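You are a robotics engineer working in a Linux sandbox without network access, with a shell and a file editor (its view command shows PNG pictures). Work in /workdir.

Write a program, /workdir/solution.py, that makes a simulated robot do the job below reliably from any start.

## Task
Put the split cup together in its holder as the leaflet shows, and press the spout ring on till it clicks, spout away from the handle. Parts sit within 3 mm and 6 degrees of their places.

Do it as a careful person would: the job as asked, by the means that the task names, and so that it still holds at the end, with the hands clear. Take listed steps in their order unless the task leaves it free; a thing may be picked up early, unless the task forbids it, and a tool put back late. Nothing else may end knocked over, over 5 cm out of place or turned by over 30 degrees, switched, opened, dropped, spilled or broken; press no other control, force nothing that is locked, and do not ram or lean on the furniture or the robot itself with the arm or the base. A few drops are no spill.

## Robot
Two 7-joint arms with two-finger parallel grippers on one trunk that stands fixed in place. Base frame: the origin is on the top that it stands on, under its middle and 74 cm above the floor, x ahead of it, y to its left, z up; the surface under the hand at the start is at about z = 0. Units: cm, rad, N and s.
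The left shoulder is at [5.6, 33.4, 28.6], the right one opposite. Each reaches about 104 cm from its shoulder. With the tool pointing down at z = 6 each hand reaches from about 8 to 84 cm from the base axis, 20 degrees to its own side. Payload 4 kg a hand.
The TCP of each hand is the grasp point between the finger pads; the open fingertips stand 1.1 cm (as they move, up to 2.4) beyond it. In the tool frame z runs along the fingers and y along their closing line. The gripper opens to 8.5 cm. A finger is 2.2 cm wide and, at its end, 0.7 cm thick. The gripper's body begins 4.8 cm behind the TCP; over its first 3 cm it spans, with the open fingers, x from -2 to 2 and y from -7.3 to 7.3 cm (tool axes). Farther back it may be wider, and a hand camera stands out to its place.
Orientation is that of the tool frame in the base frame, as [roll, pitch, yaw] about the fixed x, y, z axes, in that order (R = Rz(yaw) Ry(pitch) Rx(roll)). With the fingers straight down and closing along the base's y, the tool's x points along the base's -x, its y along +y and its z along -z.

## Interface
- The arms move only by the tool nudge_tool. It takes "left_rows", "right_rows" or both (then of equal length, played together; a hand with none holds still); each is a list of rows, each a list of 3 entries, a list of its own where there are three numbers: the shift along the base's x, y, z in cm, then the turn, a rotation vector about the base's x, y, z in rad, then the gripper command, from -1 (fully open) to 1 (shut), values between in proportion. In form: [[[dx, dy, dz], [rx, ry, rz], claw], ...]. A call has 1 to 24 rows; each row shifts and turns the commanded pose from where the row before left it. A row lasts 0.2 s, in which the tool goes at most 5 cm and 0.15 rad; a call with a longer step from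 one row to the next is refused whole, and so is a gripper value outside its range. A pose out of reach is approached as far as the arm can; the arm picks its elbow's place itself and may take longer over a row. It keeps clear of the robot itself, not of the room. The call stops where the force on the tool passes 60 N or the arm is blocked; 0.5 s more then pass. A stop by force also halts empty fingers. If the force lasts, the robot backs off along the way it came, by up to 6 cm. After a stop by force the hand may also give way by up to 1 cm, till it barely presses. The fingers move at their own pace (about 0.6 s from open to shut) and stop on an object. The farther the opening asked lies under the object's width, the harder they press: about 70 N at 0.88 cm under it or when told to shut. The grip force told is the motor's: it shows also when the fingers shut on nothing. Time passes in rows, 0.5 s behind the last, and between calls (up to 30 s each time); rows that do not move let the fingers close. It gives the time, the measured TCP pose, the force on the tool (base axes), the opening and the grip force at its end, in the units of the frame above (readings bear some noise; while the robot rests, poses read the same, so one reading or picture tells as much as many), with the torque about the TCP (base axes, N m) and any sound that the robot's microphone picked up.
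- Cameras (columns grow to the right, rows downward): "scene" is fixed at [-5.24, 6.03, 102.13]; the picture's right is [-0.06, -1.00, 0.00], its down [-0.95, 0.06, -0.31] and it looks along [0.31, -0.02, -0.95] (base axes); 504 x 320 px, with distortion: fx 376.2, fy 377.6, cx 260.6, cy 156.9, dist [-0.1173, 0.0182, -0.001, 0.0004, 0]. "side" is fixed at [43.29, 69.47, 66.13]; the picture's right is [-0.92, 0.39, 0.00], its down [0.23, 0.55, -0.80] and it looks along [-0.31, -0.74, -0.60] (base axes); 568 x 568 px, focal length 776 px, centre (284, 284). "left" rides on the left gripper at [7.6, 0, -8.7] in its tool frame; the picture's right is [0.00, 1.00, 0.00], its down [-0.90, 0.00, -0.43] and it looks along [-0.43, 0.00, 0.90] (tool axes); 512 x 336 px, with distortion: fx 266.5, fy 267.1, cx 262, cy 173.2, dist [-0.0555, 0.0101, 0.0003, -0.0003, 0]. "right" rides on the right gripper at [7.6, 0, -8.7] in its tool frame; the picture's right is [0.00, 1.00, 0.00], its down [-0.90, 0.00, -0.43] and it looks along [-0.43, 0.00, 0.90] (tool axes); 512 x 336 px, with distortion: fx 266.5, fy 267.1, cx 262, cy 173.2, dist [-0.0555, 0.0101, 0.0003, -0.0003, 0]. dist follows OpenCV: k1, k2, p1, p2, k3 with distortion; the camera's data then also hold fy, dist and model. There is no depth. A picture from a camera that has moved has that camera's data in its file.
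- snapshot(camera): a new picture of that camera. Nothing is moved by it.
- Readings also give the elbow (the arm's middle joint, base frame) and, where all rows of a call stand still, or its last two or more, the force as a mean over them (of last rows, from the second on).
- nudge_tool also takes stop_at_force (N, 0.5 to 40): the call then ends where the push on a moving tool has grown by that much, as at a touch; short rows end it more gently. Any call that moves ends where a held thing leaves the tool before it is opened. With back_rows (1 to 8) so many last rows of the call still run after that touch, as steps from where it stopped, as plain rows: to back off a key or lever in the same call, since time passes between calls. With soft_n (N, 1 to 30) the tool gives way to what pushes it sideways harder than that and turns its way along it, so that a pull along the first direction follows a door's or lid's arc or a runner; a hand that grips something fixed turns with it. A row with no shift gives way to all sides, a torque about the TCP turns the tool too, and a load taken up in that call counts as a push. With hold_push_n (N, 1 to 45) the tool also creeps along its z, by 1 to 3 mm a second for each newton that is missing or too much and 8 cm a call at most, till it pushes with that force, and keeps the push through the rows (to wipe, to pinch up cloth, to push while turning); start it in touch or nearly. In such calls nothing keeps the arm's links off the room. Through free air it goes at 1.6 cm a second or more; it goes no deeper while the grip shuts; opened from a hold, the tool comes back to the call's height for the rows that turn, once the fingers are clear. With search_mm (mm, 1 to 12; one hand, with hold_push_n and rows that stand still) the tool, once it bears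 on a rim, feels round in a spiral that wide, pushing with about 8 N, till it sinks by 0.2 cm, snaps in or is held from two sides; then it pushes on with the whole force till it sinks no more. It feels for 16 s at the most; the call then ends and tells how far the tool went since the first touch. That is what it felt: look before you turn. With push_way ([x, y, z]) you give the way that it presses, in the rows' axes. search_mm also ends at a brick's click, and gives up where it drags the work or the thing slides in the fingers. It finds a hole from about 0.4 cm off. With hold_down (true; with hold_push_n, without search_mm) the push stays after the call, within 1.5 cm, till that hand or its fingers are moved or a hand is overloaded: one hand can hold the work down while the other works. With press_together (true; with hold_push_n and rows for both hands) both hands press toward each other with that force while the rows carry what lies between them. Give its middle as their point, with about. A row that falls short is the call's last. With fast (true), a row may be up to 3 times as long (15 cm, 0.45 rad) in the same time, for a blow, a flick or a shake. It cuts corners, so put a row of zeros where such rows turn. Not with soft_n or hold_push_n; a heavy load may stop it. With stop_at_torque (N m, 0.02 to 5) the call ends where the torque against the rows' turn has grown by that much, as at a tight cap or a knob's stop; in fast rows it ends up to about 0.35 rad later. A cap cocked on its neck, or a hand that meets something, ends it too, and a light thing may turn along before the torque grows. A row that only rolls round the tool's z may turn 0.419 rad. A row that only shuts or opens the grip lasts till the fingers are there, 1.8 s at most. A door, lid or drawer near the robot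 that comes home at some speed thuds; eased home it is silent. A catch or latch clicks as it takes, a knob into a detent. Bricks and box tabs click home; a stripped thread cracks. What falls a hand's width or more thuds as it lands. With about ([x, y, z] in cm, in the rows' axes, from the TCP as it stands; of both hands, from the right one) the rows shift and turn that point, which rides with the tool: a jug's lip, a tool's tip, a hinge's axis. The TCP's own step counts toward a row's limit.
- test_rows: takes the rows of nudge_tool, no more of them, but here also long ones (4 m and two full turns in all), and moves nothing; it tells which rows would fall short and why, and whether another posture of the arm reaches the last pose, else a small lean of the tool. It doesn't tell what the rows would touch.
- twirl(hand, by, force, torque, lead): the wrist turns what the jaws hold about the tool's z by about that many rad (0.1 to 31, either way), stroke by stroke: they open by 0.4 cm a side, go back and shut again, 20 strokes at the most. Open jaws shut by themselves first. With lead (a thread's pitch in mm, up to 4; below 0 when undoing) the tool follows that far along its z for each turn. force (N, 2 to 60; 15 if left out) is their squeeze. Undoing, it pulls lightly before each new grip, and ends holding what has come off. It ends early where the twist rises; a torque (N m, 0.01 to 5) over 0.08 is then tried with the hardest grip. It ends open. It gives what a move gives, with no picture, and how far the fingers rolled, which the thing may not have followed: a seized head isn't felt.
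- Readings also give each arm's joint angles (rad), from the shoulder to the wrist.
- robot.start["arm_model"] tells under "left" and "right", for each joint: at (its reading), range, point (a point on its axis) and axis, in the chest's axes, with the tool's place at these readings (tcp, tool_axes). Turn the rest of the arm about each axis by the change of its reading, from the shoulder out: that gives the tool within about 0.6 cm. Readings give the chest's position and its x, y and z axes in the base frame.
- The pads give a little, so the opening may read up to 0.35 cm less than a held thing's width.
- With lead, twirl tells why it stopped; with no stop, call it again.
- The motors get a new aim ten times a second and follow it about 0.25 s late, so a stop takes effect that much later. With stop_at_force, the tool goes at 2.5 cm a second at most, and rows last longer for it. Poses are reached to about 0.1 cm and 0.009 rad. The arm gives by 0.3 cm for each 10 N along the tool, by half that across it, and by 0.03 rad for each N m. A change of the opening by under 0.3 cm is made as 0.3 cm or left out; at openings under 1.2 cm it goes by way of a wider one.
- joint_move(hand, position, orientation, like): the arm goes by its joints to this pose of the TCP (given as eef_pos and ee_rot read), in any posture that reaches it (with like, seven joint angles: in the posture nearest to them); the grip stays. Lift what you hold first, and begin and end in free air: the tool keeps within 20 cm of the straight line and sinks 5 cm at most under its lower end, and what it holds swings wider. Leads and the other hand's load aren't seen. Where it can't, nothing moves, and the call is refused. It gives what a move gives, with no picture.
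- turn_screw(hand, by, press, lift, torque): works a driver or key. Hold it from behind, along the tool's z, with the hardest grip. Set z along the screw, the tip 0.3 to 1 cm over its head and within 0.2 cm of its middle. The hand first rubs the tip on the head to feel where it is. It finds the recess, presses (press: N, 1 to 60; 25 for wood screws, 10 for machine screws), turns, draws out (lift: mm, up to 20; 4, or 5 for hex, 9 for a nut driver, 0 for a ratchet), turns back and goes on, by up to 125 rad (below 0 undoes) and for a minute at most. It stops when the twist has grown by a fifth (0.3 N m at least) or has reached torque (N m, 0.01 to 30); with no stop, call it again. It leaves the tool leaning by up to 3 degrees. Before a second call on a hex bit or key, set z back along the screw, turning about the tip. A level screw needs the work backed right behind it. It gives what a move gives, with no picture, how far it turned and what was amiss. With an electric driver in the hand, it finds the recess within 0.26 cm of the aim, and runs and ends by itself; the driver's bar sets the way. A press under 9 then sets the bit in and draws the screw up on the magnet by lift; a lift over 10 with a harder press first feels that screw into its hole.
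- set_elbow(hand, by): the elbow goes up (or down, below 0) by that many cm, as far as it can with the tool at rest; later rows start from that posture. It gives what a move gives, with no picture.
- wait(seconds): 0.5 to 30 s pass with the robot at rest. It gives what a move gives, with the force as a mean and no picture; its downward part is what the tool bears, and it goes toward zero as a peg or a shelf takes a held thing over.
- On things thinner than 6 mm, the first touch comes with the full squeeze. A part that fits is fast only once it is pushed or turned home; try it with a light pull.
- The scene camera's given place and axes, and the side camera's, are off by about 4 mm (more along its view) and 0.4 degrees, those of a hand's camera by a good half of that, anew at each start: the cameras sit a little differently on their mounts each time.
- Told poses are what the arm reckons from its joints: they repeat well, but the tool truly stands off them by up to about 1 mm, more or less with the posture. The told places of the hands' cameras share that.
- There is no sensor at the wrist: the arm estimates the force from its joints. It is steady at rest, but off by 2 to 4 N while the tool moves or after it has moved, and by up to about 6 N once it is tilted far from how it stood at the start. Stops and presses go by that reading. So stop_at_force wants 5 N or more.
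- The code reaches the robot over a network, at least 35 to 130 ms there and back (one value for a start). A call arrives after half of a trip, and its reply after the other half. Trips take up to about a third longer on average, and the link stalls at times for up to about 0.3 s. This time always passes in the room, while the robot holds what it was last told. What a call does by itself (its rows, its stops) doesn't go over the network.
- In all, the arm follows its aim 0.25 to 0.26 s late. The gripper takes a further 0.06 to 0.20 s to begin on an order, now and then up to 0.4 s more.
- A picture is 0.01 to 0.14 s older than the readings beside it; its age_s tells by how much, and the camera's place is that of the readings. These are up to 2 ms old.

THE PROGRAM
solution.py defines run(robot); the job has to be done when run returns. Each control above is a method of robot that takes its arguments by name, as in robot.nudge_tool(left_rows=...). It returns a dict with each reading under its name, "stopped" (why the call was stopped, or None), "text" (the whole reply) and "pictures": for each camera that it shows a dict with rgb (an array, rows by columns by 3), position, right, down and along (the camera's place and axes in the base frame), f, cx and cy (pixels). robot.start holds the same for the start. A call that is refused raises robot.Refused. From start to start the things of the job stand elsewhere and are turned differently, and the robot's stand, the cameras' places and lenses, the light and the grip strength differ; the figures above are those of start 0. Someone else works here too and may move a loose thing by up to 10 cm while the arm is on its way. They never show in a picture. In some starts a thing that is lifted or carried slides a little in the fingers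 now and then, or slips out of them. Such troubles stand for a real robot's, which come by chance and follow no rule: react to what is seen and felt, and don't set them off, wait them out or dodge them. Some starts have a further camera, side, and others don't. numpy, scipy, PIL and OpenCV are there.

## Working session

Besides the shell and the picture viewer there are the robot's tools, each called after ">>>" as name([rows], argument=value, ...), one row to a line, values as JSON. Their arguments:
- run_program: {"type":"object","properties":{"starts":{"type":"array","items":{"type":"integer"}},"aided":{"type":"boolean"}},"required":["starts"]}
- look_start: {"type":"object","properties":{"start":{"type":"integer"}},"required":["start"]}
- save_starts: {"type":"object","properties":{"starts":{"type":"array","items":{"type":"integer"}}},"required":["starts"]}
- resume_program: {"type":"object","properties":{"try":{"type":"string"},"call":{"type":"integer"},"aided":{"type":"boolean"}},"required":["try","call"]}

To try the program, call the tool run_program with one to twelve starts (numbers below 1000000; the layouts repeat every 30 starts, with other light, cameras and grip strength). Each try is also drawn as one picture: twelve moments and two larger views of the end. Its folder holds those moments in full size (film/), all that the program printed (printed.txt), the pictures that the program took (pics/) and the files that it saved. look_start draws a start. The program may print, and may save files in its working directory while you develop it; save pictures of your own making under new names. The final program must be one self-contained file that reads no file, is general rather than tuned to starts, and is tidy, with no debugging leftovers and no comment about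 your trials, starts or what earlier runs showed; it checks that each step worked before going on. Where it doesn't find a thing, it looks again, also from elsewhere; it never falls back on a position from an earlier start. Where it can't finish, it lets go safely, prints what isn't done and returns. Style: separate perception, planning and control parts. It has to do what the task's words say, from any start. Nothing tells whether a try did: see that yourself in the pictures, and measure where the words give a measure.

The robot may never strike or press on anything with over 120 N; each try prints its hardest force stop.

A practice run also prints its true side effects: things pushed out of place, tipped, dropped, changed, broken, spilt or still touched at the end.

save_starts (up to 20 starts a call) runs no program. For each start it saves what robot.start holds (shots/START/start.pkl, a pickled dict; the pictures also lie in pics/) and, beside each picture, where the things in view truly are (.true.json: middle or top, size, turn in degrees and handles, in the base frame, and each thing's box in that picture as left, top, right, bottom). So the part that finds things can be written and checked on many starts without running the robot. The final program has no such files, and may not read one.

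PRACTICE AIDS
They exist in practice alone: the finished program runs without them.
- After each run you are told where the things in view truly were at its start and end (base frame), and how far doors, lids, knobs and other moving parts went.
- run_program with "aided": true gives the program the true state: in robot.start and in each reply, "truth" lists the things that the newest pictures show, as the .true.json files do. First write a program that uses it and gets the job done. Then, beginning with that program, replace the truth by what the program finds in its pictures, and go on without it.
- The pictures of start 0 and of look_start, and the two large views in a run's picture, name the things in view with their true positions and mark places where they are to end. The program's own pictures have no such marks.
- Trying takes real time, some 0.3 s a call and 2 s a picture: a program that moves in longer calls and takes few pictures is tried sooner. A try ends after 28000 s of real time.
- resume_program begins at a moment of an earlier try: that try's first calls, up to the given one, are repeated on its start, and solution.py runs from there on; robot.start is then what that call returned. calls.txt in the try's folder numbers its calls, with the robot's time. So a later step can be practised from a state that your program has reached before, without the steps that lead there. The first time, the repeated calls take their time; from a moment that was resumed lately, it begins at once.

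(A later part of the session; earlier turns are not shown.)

>>> run_program(starts=[58,59,60,61], aided=true)

```text
start 58: the program ran to its end; ended at 369 s after 206 calls; force stops 0; side effects: none; picture: runs/017_start58/film.png
truly, at the start (base frame, cm): medium divider middle [21.7, 18.0, 5.4], turned -168.0 degrees; narrow divider middle [15.4, 16.7, 5.4], turned -168.0 degrees; wide divider middle [24.8, 18.7, 5.4], turned -168.0 degrees; medium divider middle [27.9, 19.4, 5.4], turned -168.0 degrees; narrow divider middle [18.5, 17.4, 5.4], turned -168.0 degrees; cup handle middle [3.0, -19.4, 2.4], turned 144.0 degrees; spout ring middle [26.2, -20.9, 1.2], turned -124.0 degrees; cup leaflet middle [48.4, 7.3, 13.3], turned -85.0 degrees; split cup middle [20.0, -0.6, 4.6], turned -180.0 degrees; divider rack middle [21.7, 18.0, 1.3], turned -78.0 degrees
truly, at the end (base frame, cm): medium divider middle [21.5, -0.1, 5.8], turned 0.0 degrees; narrow divider middle [15.4, 16.7, 5.4], turned -168.0 degrees; wide divider middle [20.0, -0.1, 5.8], turned -180.0 degrees; medium divider middle [28.1, 20.0, 5.4], turned -168.0 degrees; narrow divider middle [18.6, 17.4, 5.4], turned -168.0 degrees; cup handle middle [3.0, -19.4, 2.4], turned 144.0 degrees; spout ring middle [26.2, -20.9, 1.2], turned -124.0 degrees; split cup middle [20.0, -0.7, 4.6], turned -180.0 degrees; cup leaflet middle [48.4, 7.3, 13.3], turned -85.0 degrees; divider rack middle [21.7, 18.0, 1.3], turned -78.0 degrees
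Trouble: DROPPED.
Trouble: the left hand has no way to [32. 42. 38.].
Trouble: the left hand has no way to [32. 42. 38.].
Trouble: the left hand has no way to [32. 42. 38.].
Trouble: the left hand has no way to [32. 42. 38.].
Trouble: the left hand has no way to [32. 42. 38.].
Trouble: the left hand has no way to [32. 42. 38.].
Trouble: the left hand has no way to [32. 42. 38.].
Trouble: the left hand has no way to [32. 42. 38.].
Stopped: 8 attempts failed.
Not in place: pink divider, blue divider, blue divider, handle, spout ring.

start 59: the program ran to its end; ended at 1122 s after 627 calls; force stops 0; side effects: none; picture: runs/017_start59/film.png
truly, at the start (base frame, cm): medium divider middle [28.2, 18.3, 5.4], turned -158.0 degrees; narrow divider middle [22.3, 15.9, 5.4], turned -158.0 degrees; wide divider middle [31.2, 19.5, 5.4], turned -158.0 degrees; medium divider middle [34.1, 20.6, 5.4], turned -158.0 degrees; narrow divider middle [25.2, 17.1, 5.4], turned -158.0 degrees; cup handle middle [23.0, -31.5, 2.4], turned -90.0 degrees; spout ring middle [41.8, -20.7, 1.2], turned -178.0 degrees; split cup middle [35.0, -5.6, 4.6], turned -180.0 degrees; divider rack middle [28.2, 18.3, 1.3], turned -68.0 degrees; cup leaflet middle [65.5, -1.1, 13.3], turned -91.0 degrees
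truly, at the end (base frame, cm): medium divider middle [36.5, -5.0, 5.8], turned 0.0 degrees; narrow divider middle [38.1, -5.0, 5.8], turned 180.0 degrees; wide divider middle [35.1, -4.9, 5.8], turned 0.0 degrees; medium divider middle [33.5, -5.0, 5.8], turned 180.0 degrees; narrow divider middle [32.0, -5.0, 5.8], turned 180.0 degrees; cup handle middle [35.0, -12.2, 5.2], turned 180.0 degrees; spout ring middle [35.0, -4.1, 9.0], turned -179.0 degrees; divider rack middle [28.2, 18.3, 1.3], turned -68.0 degrees
Trouble: DROPPED.
Trouble: DROPPED.
Trouble: the left hand was stopped: out of reach.
Trouble: DROPPED.
Trouble: DROPPED.
The cup is assembled.

start 60: the program ran to its end; ended at 695 s after 361 calls; force stops 0; side effects: none; picture: runs/017_start60/film.png
truly, at the start (base frame, cm): medium divider middle [27.1, 17.3, 5.4], turned 179.0 degrees; narrow divider middle [20.7, 17.4, 5.4], turned 179.0 degrees; wide divider middle [30.3, 17.2, 5.4], turned 179.0 degrees; medium divider middle [33.5, 17.2, 5.4], turned 179.0 degrees; narrow divider middle [23.9, 17.3, 5.4], turned 179.0 degrees; cup handle middle [11.8, 12.9, 2.4], turned 138.0 degrees; spout ring middle [22.5, -22.2, 1.2], turned -128.0 degrees; cup leaflet middle [48.9, 4.8, 13.3], turned -94.0 degrees; split cup middle [20.0, -0.6, 4.6], turned -180.0 degrees; divider rack middle [27.1, 17.3, 1.3], turned -91.0 degrees
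truly, at the end (base frame, cm): medium divider middle [27.1, 17.3, 5.4], turned 179.0 degrees; narrow divider middle [20.7, 17.4, 5.4], turned 179.0 degrees; wide divider middle [44.1, -27.8, 0.2], turned -90.0 degrees; medium divider middle [33.5, 17.2, 5.4], turned 179.0 degrees; narrow divider middle [23.9, 17.3, 5.4], turned 179.0 degrees; cup handle middle [11.8, 12.9, 2.4], turned 138.0 degrees; spout ring middle [22.5, -22.2, 1.2], turned -128.0 degrees; divider rack middle [27.1, 17.3, 1.3], turned -91.0 degrees
Trouble: DROPPED.
Trouble: the right hand has no way to [ 44.1 -39.4  10.6].
Trouble: the right hand has no way to [ 44.1 -39.4  10.6].
Trouble: the right hand has no way to [ 44.1 -39.4  10.6].
Trouble: the right hand has no way to [ 44.1 -39.4  10.6].
Trouble: the right hand has no way to [ 44.1 -39.4  10.6].
Trouble: the right hand has no way to [ 44.1 -39.4  10.6].
Trouble: the right hand has no way to [ 44.1 -39.4  10.6].
Stopped: 8 attempts failed.
Not in place: yellow divider, pink divider, pink divider, blue divider, blue divider, handle, spout ring.

start 61: the program ran to its end; ended at 1206 s after 664 calls; force stops 0; side effects: none; picture: runs/017_start61/film.png
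truly, at the start (base frame, cm): medium divider middle [30.9, 25.7, 5.4], turned 154.0 degrees; narrow divider middle [25.1, 28.5, 5.4], turned 154.0 degrees; wide divider middle [33.7, 24.2, 5.4], turned 154.0 degrees; medium divider middle [36.6, 22.8, 5.4], turned 154.0 degrees; narrow divider middle [28.0, 27.1, 5.4], turned 154.0 degrees; cup handle middle [31.2, -5.1, 2.4], turned -61.0 degrees; spout ring middle [16.9, -22.3, 1.2], turned -10.0 degrees; split cup middle [35.0, 4.4, 4.6], turned -180.0 degrees; cup leaflet middle [59.9, -5.9, 13.3], turned -78.0 degrees; divider rack middle [30.9, 25.7, 1.3], turned -116.0 degrees
truly, at the end (base frame, cm): medium divider middle [33.5, 5.0, 5.8], turned -180.0 degrees; narrow divider middle [32.0, 5.0, 5.8], turned -180.0 degrees; wide divider middle [35.0, 5.0, 5.8], turned -180.0 degrees; medium divider middle [36.5, 5.0, 5.8], turned 0.0 degrees; narrow divider middle [38.0, 5.1, 5.8], turned 0.0 degrees; cup handle middle [35.0, -2.3, 5.2], turned -179.0 degrees; spout ring middle [35.0, 5.8, 9.0], turned 179.0 degrees; divider rack middle [30.5, 25.8, 1.3], turned -117.0 degrees
Trouble: DROPPED.
Trouble: the left hand was stopped: stopped in row 4 (left hand): the force on the tool changed by as much as was asked; the commanded pose now lies on the row's line, as far along as the tool got.
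Trouble: DROPPED.
Trouble: the pink divider is not seen where it was left.
Trouble: DROPPED.
Trouble: DROPPED.
The cup is assembled.
```

```bash
cd /workdir; grep -n "DROPPED" -A32 runs/017_start58/log.txt | cut -c1-330 | head -60
```

```text
88:TROUBLE DROPPED
89-   #85 t148.9 right n13 d[ 0.  0. 10.] g0.20  -> [21.55, 2.55, 32.74] [-3.14, -0.002, 0.033] F[0.0, 0.3, -0.4] T[0.01, 0.18, -0.11] w3.36 j7 -1.34 
90-   #86 t150.0 right n1 d[0. 0. 0.] g-1.00  -> [21.55, 2.54, 32.74] [-3.14, -0.002, 0.033] F[-0.1, 0.2, -0.4] T[0.04, 0.16, -0.12] w8.51 j7 -1.34 
91-   #88 t153.9 right n15 d[  4.45 -34.53   5.22] g-1.00  -> [26.0, -32.09, 37.95] [3.138, 0.005, -1.579] F[-0.2, 0.9, -0.4] T[-0.22, 0.09, 0.07] w8.51 j7 -1.527 
92-   #89 snapshot {'camera': 'right'} pic 20
93-   #91 t157.2 right n13 d[12. 24.  0.] g-1.00  -> [37.94, -7.91, 37.97] [3.132, -0.199, -0.007] F[-0.7, 0.0, 0.8] T[-0.08, 0.09, 0.04] w8.51 j7 -0.901 
94-   #92 snapshot {'camera': 'right'} pic 21
95-   #94 t160.0 right n9 d[ -6. -34.   0.] g-1.00  -> [31.87, -42.04, 37.98] [3.136, -0.004, 0.011] F[0.5, -1.2, 0.9] T[0.06, 0.31, -0.14] w8.51 j7 0.339 
96-   #96 t163.0 left n12 d[ -6. -14.   0.] g-1.00  -> [26.3, 27.98, 38.05] [-3.136, -0.002, 1.571] F[-0.5, 0.6, -0.1] T[-0.15, 0.22, -0.03] w8.51 j7 -1.292 
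97-   #97 snapshot {'camera': 'left'} pic 22
98-   #99 t166.6 left n14 d[ -2.3  -19.98  -0.05] g-1.00  -> [23.87, 7.95, 38.03] [-3.141, 0.008, -0.004] F[0.4, 2.8, -0.3] T[-0.56, 0.19, -0.13] w8.51 j7 -0.689 
99-   #100 snapshot {'camera': 'left'} pic 23
100-LOOKS 4 of 4
101-SPOUT 3.34 at 0.0 here 3.34
102-   #101 snapshot {'camera': 'scene'} pic 24
103-TRACES pink divider [[29.9, 10.8, 2.0]]
104-   #103 t181.5 left n12 d[  9.92  -4.07 -16.  ] g-1.00  -> [33.83, 3.93, 21.97] [3.136, 0.008, -1.042] F[0.6, 1.6, 0.8] T[-0.3, 0.26, -0.01] w8.51 j7 0.747 
105-   #104 snapshot {'camera': 'left'} pic 25
106-   #106 t185.7 left n17 d[-0.12 13.88  0.  ] g-1.00  -> [33.67, 17.86, 22.02] [3.14, 0.009, 1.058] F[-1.0, 0.9, 1.0] T[-0.26, -0.14, -0.08] w8.51 j7 -0.663 
107-   #107 snapshot {'camera': 'left'} pic 26
108-   #109 t189.1 left n13 d[-1.8  24.19 16.  ] g-1.00  -> [31.84, 42.08, 37.99] [3.138, 0.005, 0.0] F[-0.1, 2.0, 0.7] T[-0.47, -0.03, -0.14] w8.51 j7 0.459 
109-   #111 t194.6 right n24 d[-9.71 50.72  0.  ] g-1.00  -> [22.23, 8.74, 37.95] [-3.142, 0.0, 3.023] F[0.1, 0.0, 0.8] T[0.04, 0.2, -0.06] w8.51 j7 1.567 
110-   #112 t196.1 right n5 d[ -0.4    2.11 -16.  ] g-1.00  -> [21.91, 10.81, 21.95] [3.14, 0.0, 3.136] F[-1.0, 0.4, 2.0] T[-0.12, 0.01, -0.11] w8.51 j7 1.548 
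111-   #113 snapshot {'camera': 'right'} pic 27
112-LOOKS 3 of 3
113-FALLEN pink divider [415, -218, -253, 411, -177, -158, 408, 410]
114-FOUND pink divider 0.77 [26.06 11.69  2.24 23.48 94.01  3.82] askew
115-SCENE [('yellow divider', array([20.02, -0.04,  0.11])), ('pink divider', array([28.08, 19.62, 12.24])), ('pink divider', array([26.06, 11.69,  3.82])), ('blue divider', array([18.45, 17.34, 11.75])), ('blue divider', array([15.27, 16.66, 12.32])), ('handle', array([  2.93, -19.34, 143.91])), ('spout ring', array([  26.79,  
116-   #115 t211.9 right n24 d[  8.1  -42.27  16.  ] g-1.00  -> [29.84, -31.49, 37.96] [-3.142, -0.004, 0.628] F[-0.8, 0.5, -0.4] T[-0.13, 0.1, -0.02] w8.51 j7 0.613 
117-   #116 t213.5 right n5 d[  2.02 -10.57   0.  ] g-1.00  -> [31.85, -42.03, 37.94] [-3.141, 0.0, -0.006] F[-2.0, 0.2, -0.2] T[-0.14, -0.15, 0.02] w8.51 j7 0.332 
118-PLAN left -0.45 pink divider [26.06 11.69  2.24 23.48 94.01  3.82] grip 0.0 0.0 0.0 tilt 0.0 0.0 to [33.6 10.   1.7]
119-FORCED DRAG [ 2.898 -0.776  0.   ]
120-   #118 t215.1 left n1 d[0. 0. 0.] g1.00  -> [31.85, 42.03, 37.98] [3.138, 0.005, 0.004] F[0.0, 0.5, 0.4] T[-0.3, 0.14, -0.05] w0.0 j7 0.456 
```

```bash
cd /workdir; grep -n "FORCED DRAG" -A22 runs/017_start60/log.txt | cut -c1-300 | head -40; grep -n "has no way" -B6 runs/017_start60/log.txt | cut -c1-330 | head -24
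```

```text
84:FORCED DRAG [2.598 1.5   0.   ]
85-   #90 t180.9 left n1 d[0. 0. 0.] g1.00  -> [33.69, 6.9, 22.0] [-3.138, -0.003, 1.054] F[-0.2, -0.9, 0.2] T[-0.01, 0.0, 0.11] w0.0 j7 -0.777 
86-   #92 t186.4 left n24 d[-2.51 -5.37  0.  ] g1.00  -> [31.36, 1.66, 22.01] [-3.14, 0.001, -1.983] F[-0.5, 1.0, 0.1] T[-0.11, -0.05, 0.16] w0.0 j7 1.621 
87-   #93 t188.5 left n7 d[-0.52 -1.12 -7.43] g1.00  -> [30.8, 0.6, 14.59] [3.14, -0.005, -2.613] F[-1.2, 0.8, -0.3] T[0.03, -0.15, 0.02] w0.0 j7 2.239 
88-   #94 snapshot {'camera': 'left'} pic 22
89-FOLLOW yellow divider [0.88] [ 26.16  -0.19   2.49  -4.7  107.2    6.26] was [ 26.09  -0.16   2.41  -5.82 104.18   4.82]
90-   #95 t192.0 left n7 d[ 0.37 -0.17 -6.67] g1.00 {'stop_at_force': 12} -> [31.2, 0.43, 7.86] [3.093, -0.038, -2.609] F[0.2, -0.7, 0.7] T[0.17, 0.01, 0.04] w0.0 j7 2.349 
91-   #96 snapshot {'camera': 'left'} pic 23
92-FOLLOW yellow divider [0.89] [ 26.18  -0.23   2.45  -4.29 106.56   7.19] was [ 26.16  -0.19   2.49  -4.7  107.2    6.26]
93-   #97 t194.2 left n4 d[-0.2   0.03 -3.48] g1.00 {'stop_at_force': 12} -> [30.94, 0.51, 4.39] [3.088, -0.023, -2.609] F[-0.9, -0.3, 1.0] T[0.03, -0.13, -0.03] w0.0 j7 2.382 
94-   #98 t195.1 left n1 d[-0.08 -0.22  0.03] g1.00  -> [30.86, 0.21, 4.43] [3.087, -0.023, -2.611] F[-0.2, 0.3, 0.5] T[0.01, 0.04, -0.06] w0.0 j7 2.375 
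95-   #99 t197.4 left n20 d[ 0.  0. -2.] g1.00 {'stop_at_force': 6} -> [30.91, 0.21, 4.03] [3.087, -0.023, -2.611] F[0.0, 0.4, 1.8] T[0.25, 0.21, 0.09] w0.0 j7 2.382 ["stopped in row 9 (left hand): the force on the tool changed by as much as was asked; the commanded pose now lies on the row's line, 
96-   #100 t199.3 left n6 d[2.51 1.57 0.  ] g1.00 {'hold_push_n': 7, 'push_way': [0, 0, -1]} -> [33.43, 1.84, 3.08] [3.087, -0.023, -2.611] F[-0.4, -0.1, 0.4] T[0.07, -0.02, -0.05] w0.0 j7 2.459 
97-   #101 t201.9 left n10 d[0. 0. 8.] g1.00  -> [33.42, 1.81, 11.17] [3.089, -0.023, -2.611] F[-1.0, -0.1, -0.5] T[0.14, -0.08, 0.08] w0.0 j7 2.353 
98-   #102 t203.4 left n1 d[0. 0. 0.] g-1.00  -> [33.43, 1.81, 11.12] [3.089, -0.023, -2.611] F[-1.1, -0.3, -0.4] T[0.16, -0.11, 0.07] w8.53 j7 2.353 
99-   #104 t208.3 left n16 d[ 3.87 -6.87 10.92] g-1.00  -> [37.31, -5.12, 22.11] [-3.141, 0.002, -1.04] F[-0.8, 1.5, 0.1] T[-0.13, 0.02, -0.03] w8.53 j7 0.796 
100-   #105 snapshot {'camera': 'left'} pic 24
101-   #107 t213.3 left n17 d[-0.12 13.88  0.  ] g-1.00  -> [37.15, 8.91, 22.06] [3.14, 0.002, 1.059] F[-0.3, -0.6, 0.2] T[0.24, -0.03, 0.06] w8.53 j7 -0.716 
102-   #108 snapshot {'camera': 'left'} pic 25
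103-   #110 t217.0 left n13 d[-5.19 33.16 16.  ] g-1.00  -> [31.92, 42.03, 38.01] [3.138, 0.0, 0.002] F[-0.9, 0.4, 0.6] T[0.01, -0.04, 0.03] w8.53 j7 0.487 
104-   #112 t222.6 right n24 d[-6.47 42.12  0.  ] g-1.00  -> [25.4, -0.03, 37.94] [-3.136, 0.002, 3.012] F[1.2, 1.5, -1.0] T[-0.25, 0.02, -0.01] w8.53 j7 2.218 
105-   #113 t224.3 right n5 d[ -0.27   1.75 -16.  ] g-1.00  -> [25.08, 1.67, 21.96] [-3.14, 0.002, 3.14] F[1.2, 1.7, -0.5] T[-0.32, 0.04, 0.09] w8.53 j7 2.429 
106-   #114 snapshot {'camera': 'right'} pic 26
139-   #143 test right hand would fall short: row 5, 6 (row 5: joint 1, 7 at its end (1 is at the shoulder); short by 2.7 cm and 0.157 rad; another posture of the arm reaches the last pose)
140-   #144 test right hand would fall short: row 5, 6, 7, 8 (row 5: joint 1, 7 at its end (1 is at the shoulder); short by 1.3 cm and 0.07 rad; another posture of the arm reaches the last pose)
141-   #145 test right hand would fall short: row 5, 6, 7, 8 (row 5: joint 1, 7 at its end (1 is at the shoulder); short by 3.5 cm and 0.192 rad; another posture of the arm reaches the last pose)
142-   #146 test right hand would fall short: row 9, 10 (row 9: joint 1, 6 at its end (1 is at the shoulder); short by 1.8 cm and 0.332 rad; another posture of the arm reaches the last pose)
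143-PLAN right 5.41 yellow divider [ 44.04 -23.19   0.1   69.05  69.44 -69.04] grip 2.4 4.2 1.1 tilt 0.7 0.87 to [20.   0.   5.7]
144-   #148 t281.9 right n1 d[0. 0. 0.] g0.01  -> [37.3, -23.43, 22.04] [-3.141, 0.002, 2.545] F[2.1, 0.7, 1.0] T[0.02, 0.25, 0.03] w4.19 j7 2.656 
145:TROUBLE the right hand has no way to [ 44.1 -39.4  10.6]
--
173-   #178 test right hand would fall short: row 5, 6 (row 5: joint 1, 7 at its end (1 is at the shoulder); short by 2.8 cm and 0.157 rad; another posture of the arm reaches the last pose)
174-   #179 test right hand would fall short: row 5, 6, 7, 8 (row 5: joint 1, 7 at its end (1 is at the shoulder); short by 1.2 cm and 0.052 rad; another posture of the arm reaches the last pose)
175-   #180 test right hand would fall short: row 5, 6, 7, 8 (row 5: joint 1, 7 at its end (1 is at the shoulder); short by 3.6 cm and 0.192 rad; another posture of the arm reaches the last pose)
176-   #181 test right hand would fall short: row 9, 10 (row 9: joint 1, 6 at its end (1 is at the shoulder); short by 1.8 cm and 0.332 rad; another posture of the arm reaches the last pose)
177-PLAN right 6.92 yellow divider [ 44.08 -23.22   0.09  69.13  69.4  -69.12] grip 2.4 4.2 1.1 tilt 0.7 0.87 to [20.   0.   5.7]
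178-   #183 t347.1 right n1 d[0. 0. 0.] g0.01  -> [36.24, -22.44, 22.03] [3.133, -0.002, 2.54] F[0.0, 1.0, 1.4] T[-0.02, 0.14, 0.01] w4.15 j7 2.409 
179:TROUBLE the right hand has no way to [ 44.1 -39.4  10.6]
--
207-   #213 test right hand would fall short: row 5, 6, 7 (row 5: joint 1, 7 at its end (1 is at the shoulder); short by 2.8 cm and 0.157 rad; another posture of the arm reaches the last pose)
208-   #214 test right hand would fall short: row 5, 6, 7, 8 (row 5: joint 1, 7 at its end (1 is at the shoulder); short by 1.2 cm and 0.052 rad; another posture of the arm reaches the last pose)
209-   #215 test right hand would fall short: row 5, 6, 7, 8 (row 5: joint 1, 7 at its end (1 is at the shoulder); short by 3.6 cm and 0.192 rad; another posture of the arm reaches the last pose)
210-   #216 test right hand would fall short: row 9, 10 (row 9: joint 1, 6 at its end (1 is at the shoulder); short by 1.8 cm and 0.332 rad; another posture of the arm reaches the last pose)
211-PLAN right 8.38 yellow divider [ 44.07 -23.21   0.11  69.09  69.42 -69.09] grip 2.4 4.2 1.1 tilt 0.7 0.87 to [20.   0.   5.7]
212-   #218 t412.5 right n1 d[0. 0. 0.] g0.01  -> [36.28, -22.49, 22.09] [3.14, 0.0, 2.539] F[0.6, 2.1, 1.3] T[-0.5, -0.15, 0.17] w4.19 j7 2.4 
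213:TROUBLE the right hand has no way to [ 44.1 -39.4  10.6]
--
```

```bash
cd /workdir; sed -n 120,140p runs/017_start58/log.txt | cut -c1-330; grep -n "out of reach" -B7 -A2 runs/017_start59/log.txt | cut -c1-400 | head -30;  grep -n "TROUBLE the left hand was stopped" -B9 runs/017_start61/log.txt | cut -c1-250;  grep -n "TROUBLE the pink divider is not seen" -B22 runs/017_start61/log.txt | cut -c1-200 | grep -v snapshot
```

```text
   #118 t215.1 left n1 d[0. 0. 0.] g1.00  -> [31.85, 42.03, 37.98] [3.138, 0.005, 0.004] F[0.0, 0.5, 0.4] T[-0.3, 0.14, -0.05] w0.0 j7 0.456 
   #120 t219.8 left n19 d[ -1.32 -31.24 -22.99] g1.00  -> [30.5, 10.86, 15.05] [3.133, 0.005, -1.58] F[0.0, 1.4, 1.1] T[-0.32, 0.19, 0.0] w0.0 j7 0.227 
   #121 snapshot {'camera': 'left'} pic 28
FOLLOW pink divider [0.73] [26.06 11.72  2.24 23.27 94.09  3.34] was [26.06 11.69  2.24 23.48 94.01  3.82]
   #122 t223.2 left n7 d[ 0.01  0.07 -6.5 ] g1.00 {'stop_at_force': 12} -> [30.53, 10.95, 8.48] [3.133, -0.003, -1.578] F[-0.3, 1.5, 0.0] T[-0.29, 0.15, 0.09] w0.0 j7 0.08 
   #123 snapshot {'camera': 'left'} pic 29
FOLLOW pink divider [0.71] [26.06 11.73  2.24 22.97 94.17  3.35] was [26.06 11.72  2.24 23.27 94.09  3.34]
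   #124 t225.3 left n4 d[-0.    0.01 -3.5 ] g1.00 {'stop_at_force': 12} -> [30.51, 10.9, 4.99] [3.133, -0.003, -1.579] F[-1.4, -0.1, 0.8] T[0.0, 0.06, 0.05] w0.0 j7 -0.016 
   #125 t226.1 left n1 d[ 0.14 -0.06  0.01] g1.00  -> [30.69, 10.93, 5.03] [3.133, -0.003, -1.578] F[-1.3, 2.1, 0.5] T[-0.35, 0.06, -0.07] w0.0 j7 -0.024 
   #126 t226.9 left n1 d[-0.   -0.08 -0.02] g1.00  -> [30.68, 10.78, 5.03] [3.133, -0.003, -1.578] F[-1.5, 2.0, 1.6] T[-0.32, 0.08, -0.1] w0.0 j7 -0.024 
   #127 t229.3 left n20 d[ 0.  0. -2.] g1.00 {'stop_at_force': 6} -> [30.73, 10.73, 4.49] [3.135, -0.003, -1.578] F[0.6, 0.2, 1.7] T[-0.06, 0.4, -0.08] w0.0 j7 -0.04 ["stopped in row 9 (left hand): the force on the tool changed by as much as was asked; the commanded pose now lies on the row's line, as far along as the tool got"]
   #128 t231.3 left n7 d[ 2.9  -0.81  0.  ] g1.00 {'hold_push_n': 7, 'push_way': [0, 0, -1]} -> [33.56, 9.99, 3.9] [3.133, -0.003, -1.578] F[0.2, 1.0, 1.0] T[-0.3, 0.36, -0.05] w0.0 j7 0.028 
   #129 t233.9 left n10 d[0. 0. 8.] g1.00  -> [33.56, 9.95, 11.86] [3.135, -0.005, -1.578] F[-0.7, 1.2, 0.7] T[-0.24, -0.01, -0.1] w0.0 j7 0.216 
   #130 t235.5 left n1 d[0. 0. 0.] g-1.00  -> [33.57, 9.95, 11.83] [3.135, -0.003, -1.578] F[-0.7, 1.2, 0.8] T[-0.23, 0.0, -0.1] w8.48 j7 0.216 
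   #132 t237.8 left n8 d[ 4.06 -6.92 10.1 ] g-1.00  -> [37.62, 3.02, 21.94] [3.14, -0.002, -1.039] F[1.0, 0.7, -0.2] T[-0.28, 0.45, 0.09] w8.48 j7 -0.136 
   #133 snapshot {'camera': 'left'} pic 30
   #135 t242.1 left n17 d[-0.12 13.88  0.  ] g-1.00  -> [37.46, 17.05, 22.0] [-3.138, -0.003, 1.058] F[0.5, 1.0, 1.3] T[-0.23, 0.1, -0.05] w8.48 j7 -1.644 
   #136 snapshot {'camera': 'left'} pic 31
   #138 t245.5 left n13 d[-5.5  25.05 16.  ] g-1.00  -> [31.95, 42.08, 37.97] [3.14, -0.002, 0.0] F[-0.5, 0.3, 0.2] T[-0.14, -0.1, -0.01] w8.48 j7 0.251 
   #140 t251.0 right n24 d[-6.17 49.9   0.  ] g-1.00  -> [25.64, 7.98, 37.94] [-3.14, -0.004, 3.027] F[0.5, 0.2, 1.0] T[0.08, 0.26, -0.06] w8.51 j7 1.667 
   #141 t252.6 right n5 d[ -0.26   2.08 -16.  ] g-1.00  -> [25.39, 10.06, 21.94] [3.135, 0.002, 3.14] F[0.8, -0.9, 1.0] T[0.29, 0.26, 0.03] w8.51 j7 1.651 
224-PLAN left -0.12 pink divider [  34.92    6.85    0.07 -126.8     1.06  126.79] grip 0.0 0.0 0.0 tilt 0.0 0.0 to [38.9  9.3  0.1]
225-FORCED DRAG [8.693 2.329 0.   ]
226-   #226 t446.3 left n1 d[0. 0. 0.] g1.00  -> [31.96, 41.95, 37.98] [-3.139, -0.003, 0.0] F[-1.0, 0.6, -1.0] T[-0.13, -0.31, 0.05] w0.0 j7 -0.48 
227-   #228 t451.8 left n24 d[ -1.83 -35.07 -10.55] g1.00  -> [30.01, 6.78, 27.46] [3.14, 0.002, -2.621] F[0.6, 0.0, -1.9] T[-0.15, 0.14, 0.05] w0.0 j7 1.033 
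228-   #229 t453.1 left n4 d[  0.     0.   -14.06] g1.00  -> [29.98, 6.92, 13.35] [-3.141, -0.003, -2.62] F[0.2, 0.0, -1.7] T[-0.11, 0.05, 0.04] w0.0 j7 0.841 
229-   #230 snapshot {'camera': 'left'} pic 48
230-FOLLOW pink divider [0.76] [  34.95    6.86    0.03 -126.82    1.03  126.8 ] was [  34.92    6.85    0.07 -126.8     1.06  126.79]
231:   #231 t455.2 left n7 d[ 0.03  0.01 -6.54] g1.00 {'stop_at_force': 12} -> [30.17, 6.88, 10.42] [-3.14, -0.003, -2.62] F[0.4, -0.1, -1.4] T[-0.1, 0.01, 0.04] w0.0 j7 0.681 ['left hand out of reach, approached as far as the arm can: row 4 (row 4: joint 1 at its end (1 is at the shoulder); short by 0.7 cm and 0.0 rad)']
232:TROUBLE the left hand was stopped: out of reach
233-   #232 t458.3 left n13 d[ 0.  0. 10.] g1.00  -> [30.11, 6.95, 20.41] [-3.14, -0.003, -2.62] F[-0.6, 0.9, -2.4] T[-0.42, -0.15, -0.14] w0.0 j7 0.826 
234-   #234 t463.8 left n24 d[ 1.66 31.78 17.58] g1.00  -> [31.89, 38.67, 38.0] [-3.138, 0.005, -0.239] F[1.2, 0.3, -1.4] T[-0.22, 0.22, -0.03] w0.0 j7 -0.195 
119-FORCED DRAG [12.  0.  0.]
120-   #120 t220.7 left n1 d[0. 0. 0.] g1.00  -> [32.0, 41.97, 37.97] [3.133, -0.002, 0.007] F[3.2, -1.5, -0.6] T[0.44, 0.37, 0.14] w0.0 j7 0.206 
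121-   #122 t225.7 left n22 d[  3.38 -21.08 -16.51] g1.00  -> [35.37, 20.99, 21.49] [3.14, 0.003, -2.096] F[0.4, 1.2, 1.6] T[-0.05, 0.0, -0.08] w0.0 j7 1.82 
122-   #123 snapshot {'camera': 'left'} pic 28
123-FOLLOW pink divider [0.93] [ 37.48  24.76   4.53  66.03 -19.11 -20.93] was [ 37.48  24.82   4.53  66.62 -19.52 -20.84]
124-   #124 t229.0 left n7 d[ 0.1   0.02 -6.44] g1.00 {'stop_at_force': 12} -> [35.43, 20.96, 15.08] [3.133, -0.014, -2.098] F[0.8, -1.3, 1.3] T[0.28, 0.18, 0.13] w0.0 j7 1.957 
125-   #125 snapshot {'camera': 'left'} pic 29
126-FOLLOW pink divider [0.91] [ 37.5   24.73   4.54  65.73 -19.27 -21.07] was [ 37.48  24.76   4.53  66.03 -19.11 -20.93]
127-   #126 t230.9 left n4 d[-0.02 -0.01 -3.47] g1.00 {'stop_at_force': 12} -> [35.49, 20.87, 13.39] [3.14, -0.017, -2.098] F[2.0, 0.8, -0.4] T[0.04, 0.26, 0.22] w0.0 j7 1.991 ["stopped in row 4 (left hand): the force on the tool changed by as much a
128:TROUBLE the left hand was stopped: stopped in row 4 (left hand): the force on the tool changed by as much as was asked; the commanded pose now lies on the row's line, as far along as the tool got
297-   #292 t574.2 left n18 d[ -3.48 -21.37 -18.3 ] g1.00  -> [28.58, 20.82, 19.68] [-3.14, 0.459, -1.576] F[2.6, -1.3, 1.1] T[0.26, 0.27, 0.26] w0.0 j7 0.906 
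299-FOLLOW pink divider [0.88] [ 30.21  25.07   2.49 -31.68   9.01 148.7 ] was [ 30.21  25.14   2.56 -31.42   7.8  148.26]
300-   #294 t577.6 left n7 d[ 0.04  2.94 -5.89] g1.00 {'stop_at_force': 12} -> [28.62, 23.7, 13.82] [3.136, 0.438, -1.571] F[1.5, -2.0, 0.0] T[0.48, 0.02, 0.26] w0.0 j7 1.002 
302-FOLLOW pink divider [0.95] [ 30.18  25.1    2.53 -31.42   8.46 148.63] was [ 30.21  25.07   2.49 -31.68   9.01 148.7 ]
303-   #296 t579.7 left n4 d[-0.04  1.44 -3.14] g1.00 {'stop_at_force': 12} -> [28.62, 25.18, 10.71] [-3.14, 0.447, -1.567] F[0.6, -0.7, -0.4] T[0.19, -0.01, 0.11] w0.0 j7 1.037 
304-   #297 t580.5 left n1 d[-0.08 -0.14 -0.03] g1.00  -> [28.47, 24.99, 10.73] [-3.14, 0.445, -1.569] F[2.4, 0.3, -0.7] T[0.17, 0.27, 0.09] w0.0 j7 1.031 
305-   #298 t583.0 left n20 d[ 0.  0. -2.] g1.00 {'stop_at_force': 6} -> [28.65, 24.88, 10.06] [-3.14, 0.445, -1.569] F[2.4, -5.0, -0.5] T[0.63, 0.15, 0.18] w0.0 j7 1.037 ["stopped in row 10 (left han
306-   #299 t588.4 left n24 d[ 5.83 10.09  0.  ] g1.00 {'hold_push_n': 7, 'push_way': [0, 0, -1]} -> [34.31, 35.09, 5.96] [-3.14, 0.447, -1.569] F[1.1, -3.6, -0.1] T[0.67, 0.1, 0.14] w0.0 j7 1.292 
307-   #300 t590.3 left n7 d[1.7  2.94 0.  ] g1.00 {'hold_push_n': 7, 'push_way': [0, 0, -1]} -> [35.99, 38.02, 4.66] [-3.14, 0.447, -1.569] F[2.3, -2.6, -0.7] T[0.39, 0.22, 0.11] w0.0 j7 1.351 
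308-   #301 t592.9 left n10 d[0. 0. 8.] g1.00  -> [35.99, 37.99, 12.66] [-3.138, 0.445, -1.567] F[1.5, -0.8, 0.7] T[0.33, 0.34, 0.07] w0.0 j7 1.319 
309-   #302 t594.2 left n1 d[0. 0. 0.] g-1.00  -> [35.97, 38.01, 12.65] [-3.14, 0.445, -1.567] F[1.5, -0.7, 0.7] T[0.31, 0.33, 0.07] w8.53 j7 1.319 
310-   #304 t596.6 left n9 d[ 4.06 -5.88  9.34] g-1.00  -> [40.14, 32.17, 21.99] [3.141, 0.002, -1.04] F[0.3, 0.4, 1.7] T[0.09, 0.02, 0.07] w8.53 j7 1.295 
312-   #307 t600.7 left n17 d[-0.12 13.88  0.  ] g-1.00  -> [39.91, 46.15, 21.97] [3.136, 0.0, 1.052] F[1.4, -0.6, 0.4] T[0.26, -0.06, -0.02] w8.53 j7 0.021 
314-   #310 t603.8 left n12 d[-10.52  -2.46   0.  ] g-1.00  -> [29.35, 43.64, 21.97] [3.135, -0.005, 2.552] F[0.7, -0.9, 0.9] T[0.34, -0.01, 0.14] w8.53 j7 -0.96 
316-LOOKS 3 of 3
317-FALLEN pink divider [-109, -66, -83, -74, -81, -62, -150, -65]
318-FOUND pink divider 0.17 [  26.33   28.17   10.6  -119.83   97.76  -33.87] askew
319:TROUBLE the pink divider is not seen where it was left
```

```bash
cd /workdir; sed -n 141,185p runs/017_start58/log.txt | cut -c1-260 | grep -v snapshot; tail -5 runs/017_start58/calls.txt | cut -c1-300; grep -h "FORCED DRAG" -A45 runs/017_start59/log.txt runs/017_start60/log.txt runs/017_start61/log.txt runs/017_start58/log.txt | grep "FORCED\|FOUND\|hold_push" | cut -c1-170
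```

```text
LOOKS 3 of 3
FALLEN pink divider [177, -114, -109, 177, -122, -115, 179, -97]
FOUND pink divider 0.77 [26.44 11.66  2.34 24.57 94.94  2.17] askew
PLAN right 5.99 pink divider [26.44 11.66  2.34 24.57 94.94  2.17] grip 7.5 8.5 0.8 tilt 0.31 0.0 to [ 48.  -26.    0.2]
   #145 t262.7 right n18 d[ 6.07  0.16 -8.14] g-1.00  -> [31.39, 10.17, 13.83] [-2.997, -0.274, 1.304] F[-1.2, 0.2, 2.0] T[-0.19, -0.16, -0.04] w8.51 j7 0.443 
FOLLOW pink divider [0.78] [26.44 11.7   2.34 24.45 94.66  2.14] was [26.44 11.66  2.34 24.57 94.94  2.17]
   #147 t266.1 right n7 d[-0.48  1.99 -6.17] g-1.00 {'stop_at_force': 12} -> [30.9, 12.12, 7.64] [-3.006, -0.276, 1.297] F[-1.0, -1.0, 0.4] T[0.01, -0.06, -0.05] w8.51 j7 0.405 
FOLLOW pink divider [0.91] [26.26 11.62  1.99 23.   95.28  0.43] was [26.44 11.7   2.34 24.45 94.66  2.14]
   #149 t268.4 right n4 d[-0.38  1.03 -3.78] g-1.00 {'stop_at_force': 12} -> [30.47, 13.11, 3.85] [-3.002, -0.239, 1.3] F[0.6, -0.6, 1.5] T[-0.1, 0.29, 0.08] w8.51 j7 0.38 
   #150 t269.2 right n1 d[0.26 0.03 0.05] g-1.00  -> [30.79, 13.26, 3.92] [-3.002, -0.239, 1.3] F[-1.5, -1.2, 0.6] T[0.08, 0.0, 0.0] w8.51 j7 0.384 
   #151 t270.0 right n1 d[ 0.   -0.09 -0.01] g-1.00  -> [30.78, 13.13, 3.92] [-3.002, -0.239, 1.3] F[-0.3, -0.5, -0.1] T[0.0, 0.15, 0.1] w8.51 j7 0.384 
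   #152 t272.8 right n11 d[-0.07  0.22 -0.82] g-1.00 {'stop_at_force': 6} -> [30.7, 13.34, 3.27] [-2.999, -0.241, 1.3] F[-0.4, -1.3, 4.6] T[0.07, 0.22, -0.01] w8.56 j7 0.384 
   #153 t274.4 right n1 d[0. 0. 0.] g1.00  -> [30.48, 13.45, 3.81] [-2.99, -0.241, 1.299] F[-4.1, -2.8, 12.3] T[0.02, 0.31, -0.04] w7.36 j7 0.387 
GRIP [ 0.17 -0.35  0.2   0.36  0.13  0.3 ] 7.36 [-4.1 -2.8 12.3]
   #154 t277.9 right n13 d[ 0.77 -2.64  9.61] g1.00  -> [31.46, 10.74, 12.75] [-3.0, -0.237, 1.297] F[-1.6, -1.0, -0.9] T[0.01, 0.05, -0.14] w7.36 j7 0.4 
   #156 t284.3 right n24 d[ 15.75 -36.44   8.  ] g1.00  -> [47.22, -25.69, 20.76] [-3.136, -0.024, -1.305] F[0.0, -0.2, -0.6] T[-0.04, 0.11, -0.06] w7.36 j7 -1.333 
   #157 t286.6 right n8 d[  1.5   -3.47 -15.01] g1.00  -> [48.64, -29.21, 5.68] [3.136, 0.0, -1.571] F[-1.7, -0.5, 1.2] T[0.03, -0.03, -0.08] w7.36 j7 -1.285 
   #158 t289.9 right n10 d[ 0.36 -0.01 -2.95] g1.00 {'stop_at_force': 8} -> [49.1, -29.28, 2.83] [3.14, -0.003, -1.569] F[-2.2, 0.7, 3.0] T[0.12, -0.11, 0.04] w7.33 j7 -1.255 
   #159 t293.7 right n24 d[ 0.   0.  -2.4] g1.00 {'stop_at_force': 6} -> [49.07, -29.29, 1.6] [-3.142, -0.002, -1.571] F[-1.6, -0.1, 0.6] T[-0.04, -0.07, 0.14] w7.33 j7 -1.243 ["stopped in row 16 (right hand): the force on the tool changed by as much as was as
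   #160 t294.9 right n1 d[0. 0. 0.] g-0.96  -> [49.07, -29.29, 1.59] [3.14, -0.003, -1.571] F[-1.6, -0.3, 0.1] T[-0.04, -0.04, 0.12] w8.4 j7 -1.243 
   #161 t296.5 right n5 d[0.   0.01 6.  ] g-0.96  -> [49.08, -29.31, 7.63] [-3.142, -0.002, -1.571] F[1.4, -0.4, 0.0] T[-0.08, 0.39, 0.03] w8.4 j7 -1.302 
   #162 t297.3 right n1 d[0. 0. 0.] g-1.00  -> [49.06, -29.33, 7.58] [3.14, -0.002, -1.571] F[1.4, -0.3, -0.1] T[-0.09, 0.39, 0.03] w8.4 j7 -1.302 
   #164 t299.2 right n6 d[-1.64 -4.7  14.4 ] g-1.00  -> [47.33, -34.03, 22.02] [-3.14, 0.0, -1.642] F[-1.3, 0.1, 0.9] T[-0.08, 0.02, -0.2] w8.4 j7 -1.393 
   #167 t304.8 right n24 d[-0.12 14.72  0.  ] g-1.00  -> [47.18, -19.34, 22.04] [3.142, -0.002, 1.4] F[-1.3, -0.7, -0.2] T[0.09, -0.03, -0.04] w8.4 j7 1.012 
   #168 t305.8 right n2 d[-0.01  1.23  0.  ] g-1.00  -> [47.18, -18.11, 22.0] [3.141, -0.002, 1.655] F[-0.3, 0.0, 2.2] T[-0.11, -0.03, -0.13] w8.4 j7 1.215 
   #171 t308.0 right n7 d[-5.9  -3.45  0.  ] g-1.00  -> [41.28, -21.63, 22.05] [3.138, -0.001, 2.539] F[1.2, 0.2, 1.4] T[-0.06, 0.47, -0.06] w8.4 j7 2.103 
LOOKS 3 of 3
FALLEN pink divider [193, 114, -124, -131, -147, -142, -157, -146]
FOUND pink divider 0.71 [  52.66  -26.43    0.18  127.12    0.36 -127.13] flat
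   #174 t317.2 right n24 d[ -9.4  -20.52  16.  ] g-1.00  -> [31.84, -42.21, 37.97] [-3.141, -0.004, -0.007] F[-1.8, 0.8, -0.3] T[-0.02, -0.18, -0.13] w8.4 j7 0.347 
PLAN left 4.36 pink divider [  52.66  -26.43    0.18  127.12    0.36 -127.13] grip 2.4 4.2 1.1 tilt 0.7 0.87 to [21.5 -0.   5.8]
   #176 t318.5 left n1 d[0. 0. 0.] g0.01  -> [31.95, 42.02, 37.98] [-3.14, -0.002, 0.002] F[-0.6, 0.6, -0.3] T[-0.19, -0.05, -0.09] w4.19 j7 0.244 
   #178 t324.0 left n24 d[  4.5  -68.52 -23.39] g0.01  -> [36.48, -26.56, 14.56] [3.14, -0.709, 0.014] F[1.2, 1.9, 1.4] T[-0.43, 0.65, -0.16] w4.19 j7 -1.922 
   #179 t324.9 left n1 d[ 0.   0.  -3.9] g0.01  -> [36.44, -26.59, 10.67] [3.14, -0.707, 0.012] F[0.9, 1.6, 1.2] T[-0.35, 0.45, -0.15] w4.19 j7 -1.977 
FOLLOW pink divider [0.77] [  52.66  -26.46    0.16  127.22    0.14 -127.23] was [  52.66  -26.43    0.18  127.12    0.36 -127.13]
   #181 t328.3 left n7 d[ 4.19  0.03 -4.99] g0.01 {'stop_at_force': 12} -> [40.63, -26.56, 5.75] [3.14, -0.707, 0.014] F[0.3, 1.2, 0.6] T[-0.51, 0.29, -0.15] w4.19 j7 -1.983 
FOLLOW pink divider [0.78] [  52.69  -26.47    0.16  127.2     0.19 -127.21] was [  52.66  -26.46    0.16  127.22    0.14 -127.23]
202 360.9 s nudge_tool
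203 360.9 s snapshot
204 364.3 s nudge_tool
205 365.5 s nudge_tool
206 369.2 s nudge_tool
FORCED DRAG [6.495 3.75  0.   ]
   #103 t207.7 left n15 d[6.48 3.63 0.  ] g1.00 {'hold_push_n': 7, 'push_way': [0, 0, -1]} -> [42.4, 9.88, 2.66] [-3.126, -0.009, -2.091] F[-3.2, -0.6, 6.5] T[-0.31, -0.0
FOUND yellow divider 0.77 [35.96  8.81  0.06 -1.58 90.    1.58] flat
FORCED DRAG [8.693 2.329 0.   ]
FOUND pink divider 0.76 [  34.9     6.82    0.09 -126.77    1.14  126.76] flat
FORCED DRAG [2.598 1.5   0.   ]
   #100 t199.3 left n6 d[2.51 1.57 0.  ] g1.00 {'hold_push_n': 7, 'push_way': [0, 0, -1]} -> [33.43, 1.84, 3.08] [3.087, -0.023, -2.611] F[-0.4, -0.1, 0.4] T[0.07, -0.02,
FOUND yellow divider 0.77 [27.46  1.5   0.15  4.3  89.92 -4.3 ] flat
FORCED DRAG [12.  0.  0.]
FOUND pink divider 0.83 [ 37.16  24.88   4.51  66.4  -19.82 -21.4 ] askew
FORCED DRAG [ 7.5  12.99  0.  ]
   #299 t588.4 left n24 d[ 5.83 10.09  0.  ] g1.00 {'hold_push_n': 7, 'push_way': [0, 0, -1]} -> [34.31, 35.09, 5.96] [-3.14, 0.447, -1.569] F[1.1, -3.6, -0.1] T[0.67, 0.
   #300 t590.3 left n7 d[1.7  2.94 0.  ] g1.00 {'hold_push_n': 7, 'push_way': [0, 0, -1]} -> [35.99, 38.02, 4.66] [-3.14, 0.447, -1.569] F[2.3, -2.6, -0.7] T[0.39, 0.22, 
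FOUND pink divider 0.17 [  26.33   28.17   10.6  -119.83   97.76  -33.87] askew
FORCED DRAG [ 2.898 -0.776  0.   ]
   #128 t231.3 left n7 d[ 2.9  -0.81  0.  ] g1.00 {'hold_push_n': 7, 'push_way': [0, 0, -1]} -> [33.56, 9.99, 3.9] [3.133, -0.003, -1.578] F[0.2, 1.0, 1.0] T[-0.3, 0.36, 
FOUND pink divider 0.77 [26.44 11.66  2.34 24.57 94.94  2.17] askew
```

```bash
cd /workdir; sed -n 186,215p runs/017_start58/log.txt | cut -c1-300 | grep -v snapshot; grep -n "FORCED DRAG \[6.495" -B3 runs/017_start59/log.txt | cut -c1-200
```

```text
   #183 t330.5 left n4 d[ 2.28 -0.01 -2.68] g0.01 {'stop_at_force': 12} -> [42.98, -26.54, 3.02] [3.142, -0.707, 0.014] F[0.6, 2.0, 0.7] T[-0.57, 0.23, -0.32] w4.19 j7 -1.979 
   #184 t333.9 left n14 d[ 0.72  0.   -0.85] g0.01 {'stop_at_force': 6} -> [43.51, -26.63, 2.4] [3.141, -0.707, 0.012] F[-0.2, 2.5, 4.7] T[-0.45, 0.47, -0.28] w4.19 j7 -1.974 
   #185 t335.0 left n1 d[0. 0. 0.] g1.00  -> [43.65, -26.61, 2.54] [3.14, -0.701, 0.007] F[-0.9, 3.4, 5.7] T[-0.53, 0.27, -0.48] w2.4 j7 -1.965 
GRIP [ 0.2   0.12  0.83  0.06  0.06 -0.19] 2.4 [-0.9  3.4  5.7]
   #186 t338.2 left n13 d[ 0.  0. 10.] g1.00  -> [43.6, -26.58, 12.26] [3.14, -0.698, 0.005] F[1.2, 1.2, 0.1] T[-0.14, 0.41, -0.32] w2.4 j7 -1.82 
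   #188 t342.9 left n19 d[-19.8   26.42   9.39] g1.00  -> [23.83, -0.17, 21.64] [-3.131, 0.867, 0.009] F[0.4, 2.6, 0.5] T[-0.19, -0.23, 0.15] w2.4 j7 -1.021 
AIM [   1.41    0.06   12.55    0.41    1.62 -179.91] x [ 0.015 -0.083 -0.066  0.    -0.    -0.     0.011  0.067  0.087  0.009  0.002 -0.008] [1.   0.82 0.88] [  5  76 120] 0 0
   #190 t344.2 left n2 d[ 0.08 -0.   -2.9 ] g1.00  -> [23.88, -0.18, 18.7] [3.136, 0.873, 0.0] F[0.3, 0.9, 0.2] T[-0.09, 0.01, 0.2] w2.4 j7 -0.986 
AIM [  1.44  -0.04   9.59  -0.13  -0.81 179.56] x [ 0.039 -0.039 -0.014  0.001  0.    -0.     0.008 -0.013 -0.045  0.011  0.002  0.007] [1.   0.44 0.84] [ 23  37 115] 0 0
   #192 t345.6 left n2 d[-0.01  0.04 -0.68] g1.00 {'stop_at_force': 8} -> [23.92, -0.12, 17.98] [3.136, 0.872, 0.009] F[1.0, 0.6, 0.4] T[-0.07, -0.02, 0.31] w2.4 j7 -0.983 
AIM [   1.44   -0.03    8.91    0.03    0.86 -179.29] x [ 0.029 -0.055  0.013  0.001  0.    -0.    -0.075  0.028 -0.008 -0.008 -0.002 -0.008] [1.   0.54 0.91] [ 27  38 121] 0 0
   #194 t346.7 left n1 d[ 0.05  0.06 -0.05] g1.00  -> [24.03, -0.08, 17.97] [3.135, 0.871, 0.009] F[1.5, 0.8, 1.2] T[-0.18, -0.01, 0.16] w2.4 j7 -0.981 
   #195 t347.4 left n1 d[-0.05  0.03 -0.04] g1.00  -> [23.87, -0.08, 17.92] [3.136, 0.873, 0.008] F[0.6, 1.5, 0.3] T[-0.12, -0.01, 0.29] w2.4 j7 -0.981 
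   #196 t348.2 left n1 d[0.09 0.02 0.  ] g1.00  -> [24.01, -0.04, 17.91] [3.135, 0.871, 0.007] F[2.3, 1.4, -1.1] T[-0.15, 0.31, 0.23] w2.4 j7 -0.979 
   #197 t349.0 left n1 d[-0.03 -0.01  0.01] g1.00  -> [24.0, -0.05, 17.91] [3.135, 0.871, 0.007] F[2.2, 1.4, -0.9] T[-0.15, 0.28, 0.23] w2.4 j7 -0.979 
OFF [   1.53    0.04    8.83    0.12    0.81 -179.36]
   #198 t352.4 left n14 d[ 0.    0.   -1.65] g1.00 {'stop_at_force': 8} -> [23.99, -0.05, 16.23] [3.135, 0.873, 0.007] F[0.8, 3.3, 1.4] T[-0.22, -0.02, 0.62] w2.4 j7 -0.965 
ENTRY pink divider (0, 0) 7.12 in
   #199 t355.4 left n12 d[-0.03 -0.1  -5.52] g1.00 {'stop_at_force': 12} -> [23.93, -0.12, 10.72] [3.122, 0.871, -0.012] F[1.7, 1.9, 2.3] T[-0.04, -0.09, 0.55] w2.4 j7 -0.929 
   #200 t358.3 left n13 d[-0.   0.  -1.2] g1.00 {'stop_at_force': 7} -> [23.97, -0.1, 10.12] [3.121, 0.873, -0.012] F[1.1, 1.5, 1.7] T[-0.07, 0.1, 0.29] w2.4 j7 -0.922 ["stopped in row 12 (left hand): the force on the tool changed by as much as was asked; the commanded pose now lies on the row's lin
DOWN [   1.49   -0.08    1.05   -0.06   -0.   -179.84]
   #201 t359.3 left n1 d[0. 0. 0.] g0.20  -> [23.96, -0.1, 10.11] [3.121, 0.873, -0.012] F[1.3, 1.4, 0.8] T[-0.04, 0.07, 0.3] w3.36 j7 -0.922 
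   #202 t360.9 left n5 d[4.6  0.07 3.85] g0.20  -> [28.58, -0.14, 14.02] [3.133, 0.871, -0.003] F[2.0, 0.1, 1.0] T[-0.03, 0.06, 0.03] w3.36 j7 -0.916 
PLACED pink divider 0.97
TROUBLE the left hand has no way to [32. 42. 38.]
   #204 t364.3 left n13 d[ 0.  0. 10.] g0.20  -> [28.54, -0.08, 23.98] [3.133, 0.871, -0.003] F[0.9, 0.4, -0.1] T[-0.16, 0.2, 0.03] w3.36 j7 -0.988 
82-   #91 t187.2 right n24 d[  4.12 -38.8   16.  ] g-1.00  -> [30.87, -32.33, 37.95] [3.138, 0.002, 0.632] F[1.4, -0.5, -0.5] T[0.39, 0.45, -0.01] w8.52 j7 0.38 
83-   #92 t188.8 right n5 d[ 1.03 -9.7   0.  ] g-1.00  -> [31.87, -42.13, 37.97] [-3.142, 0.004, 0.007] F[0.7, -0.3, 0.8] T[0.16, 0.36, 0.07] w8.52 j7 0.164 
84-PLAN left -2.32 yellow divider [ 31.14   5.87   1.27 -14.07  90.29  -6.92] grip 0.0 0.0 0.0 tilt 0.0 0.0 to [42.4 10.   1.2]
85:FORCED DRAG [6.495 3.75  0.   ]
```

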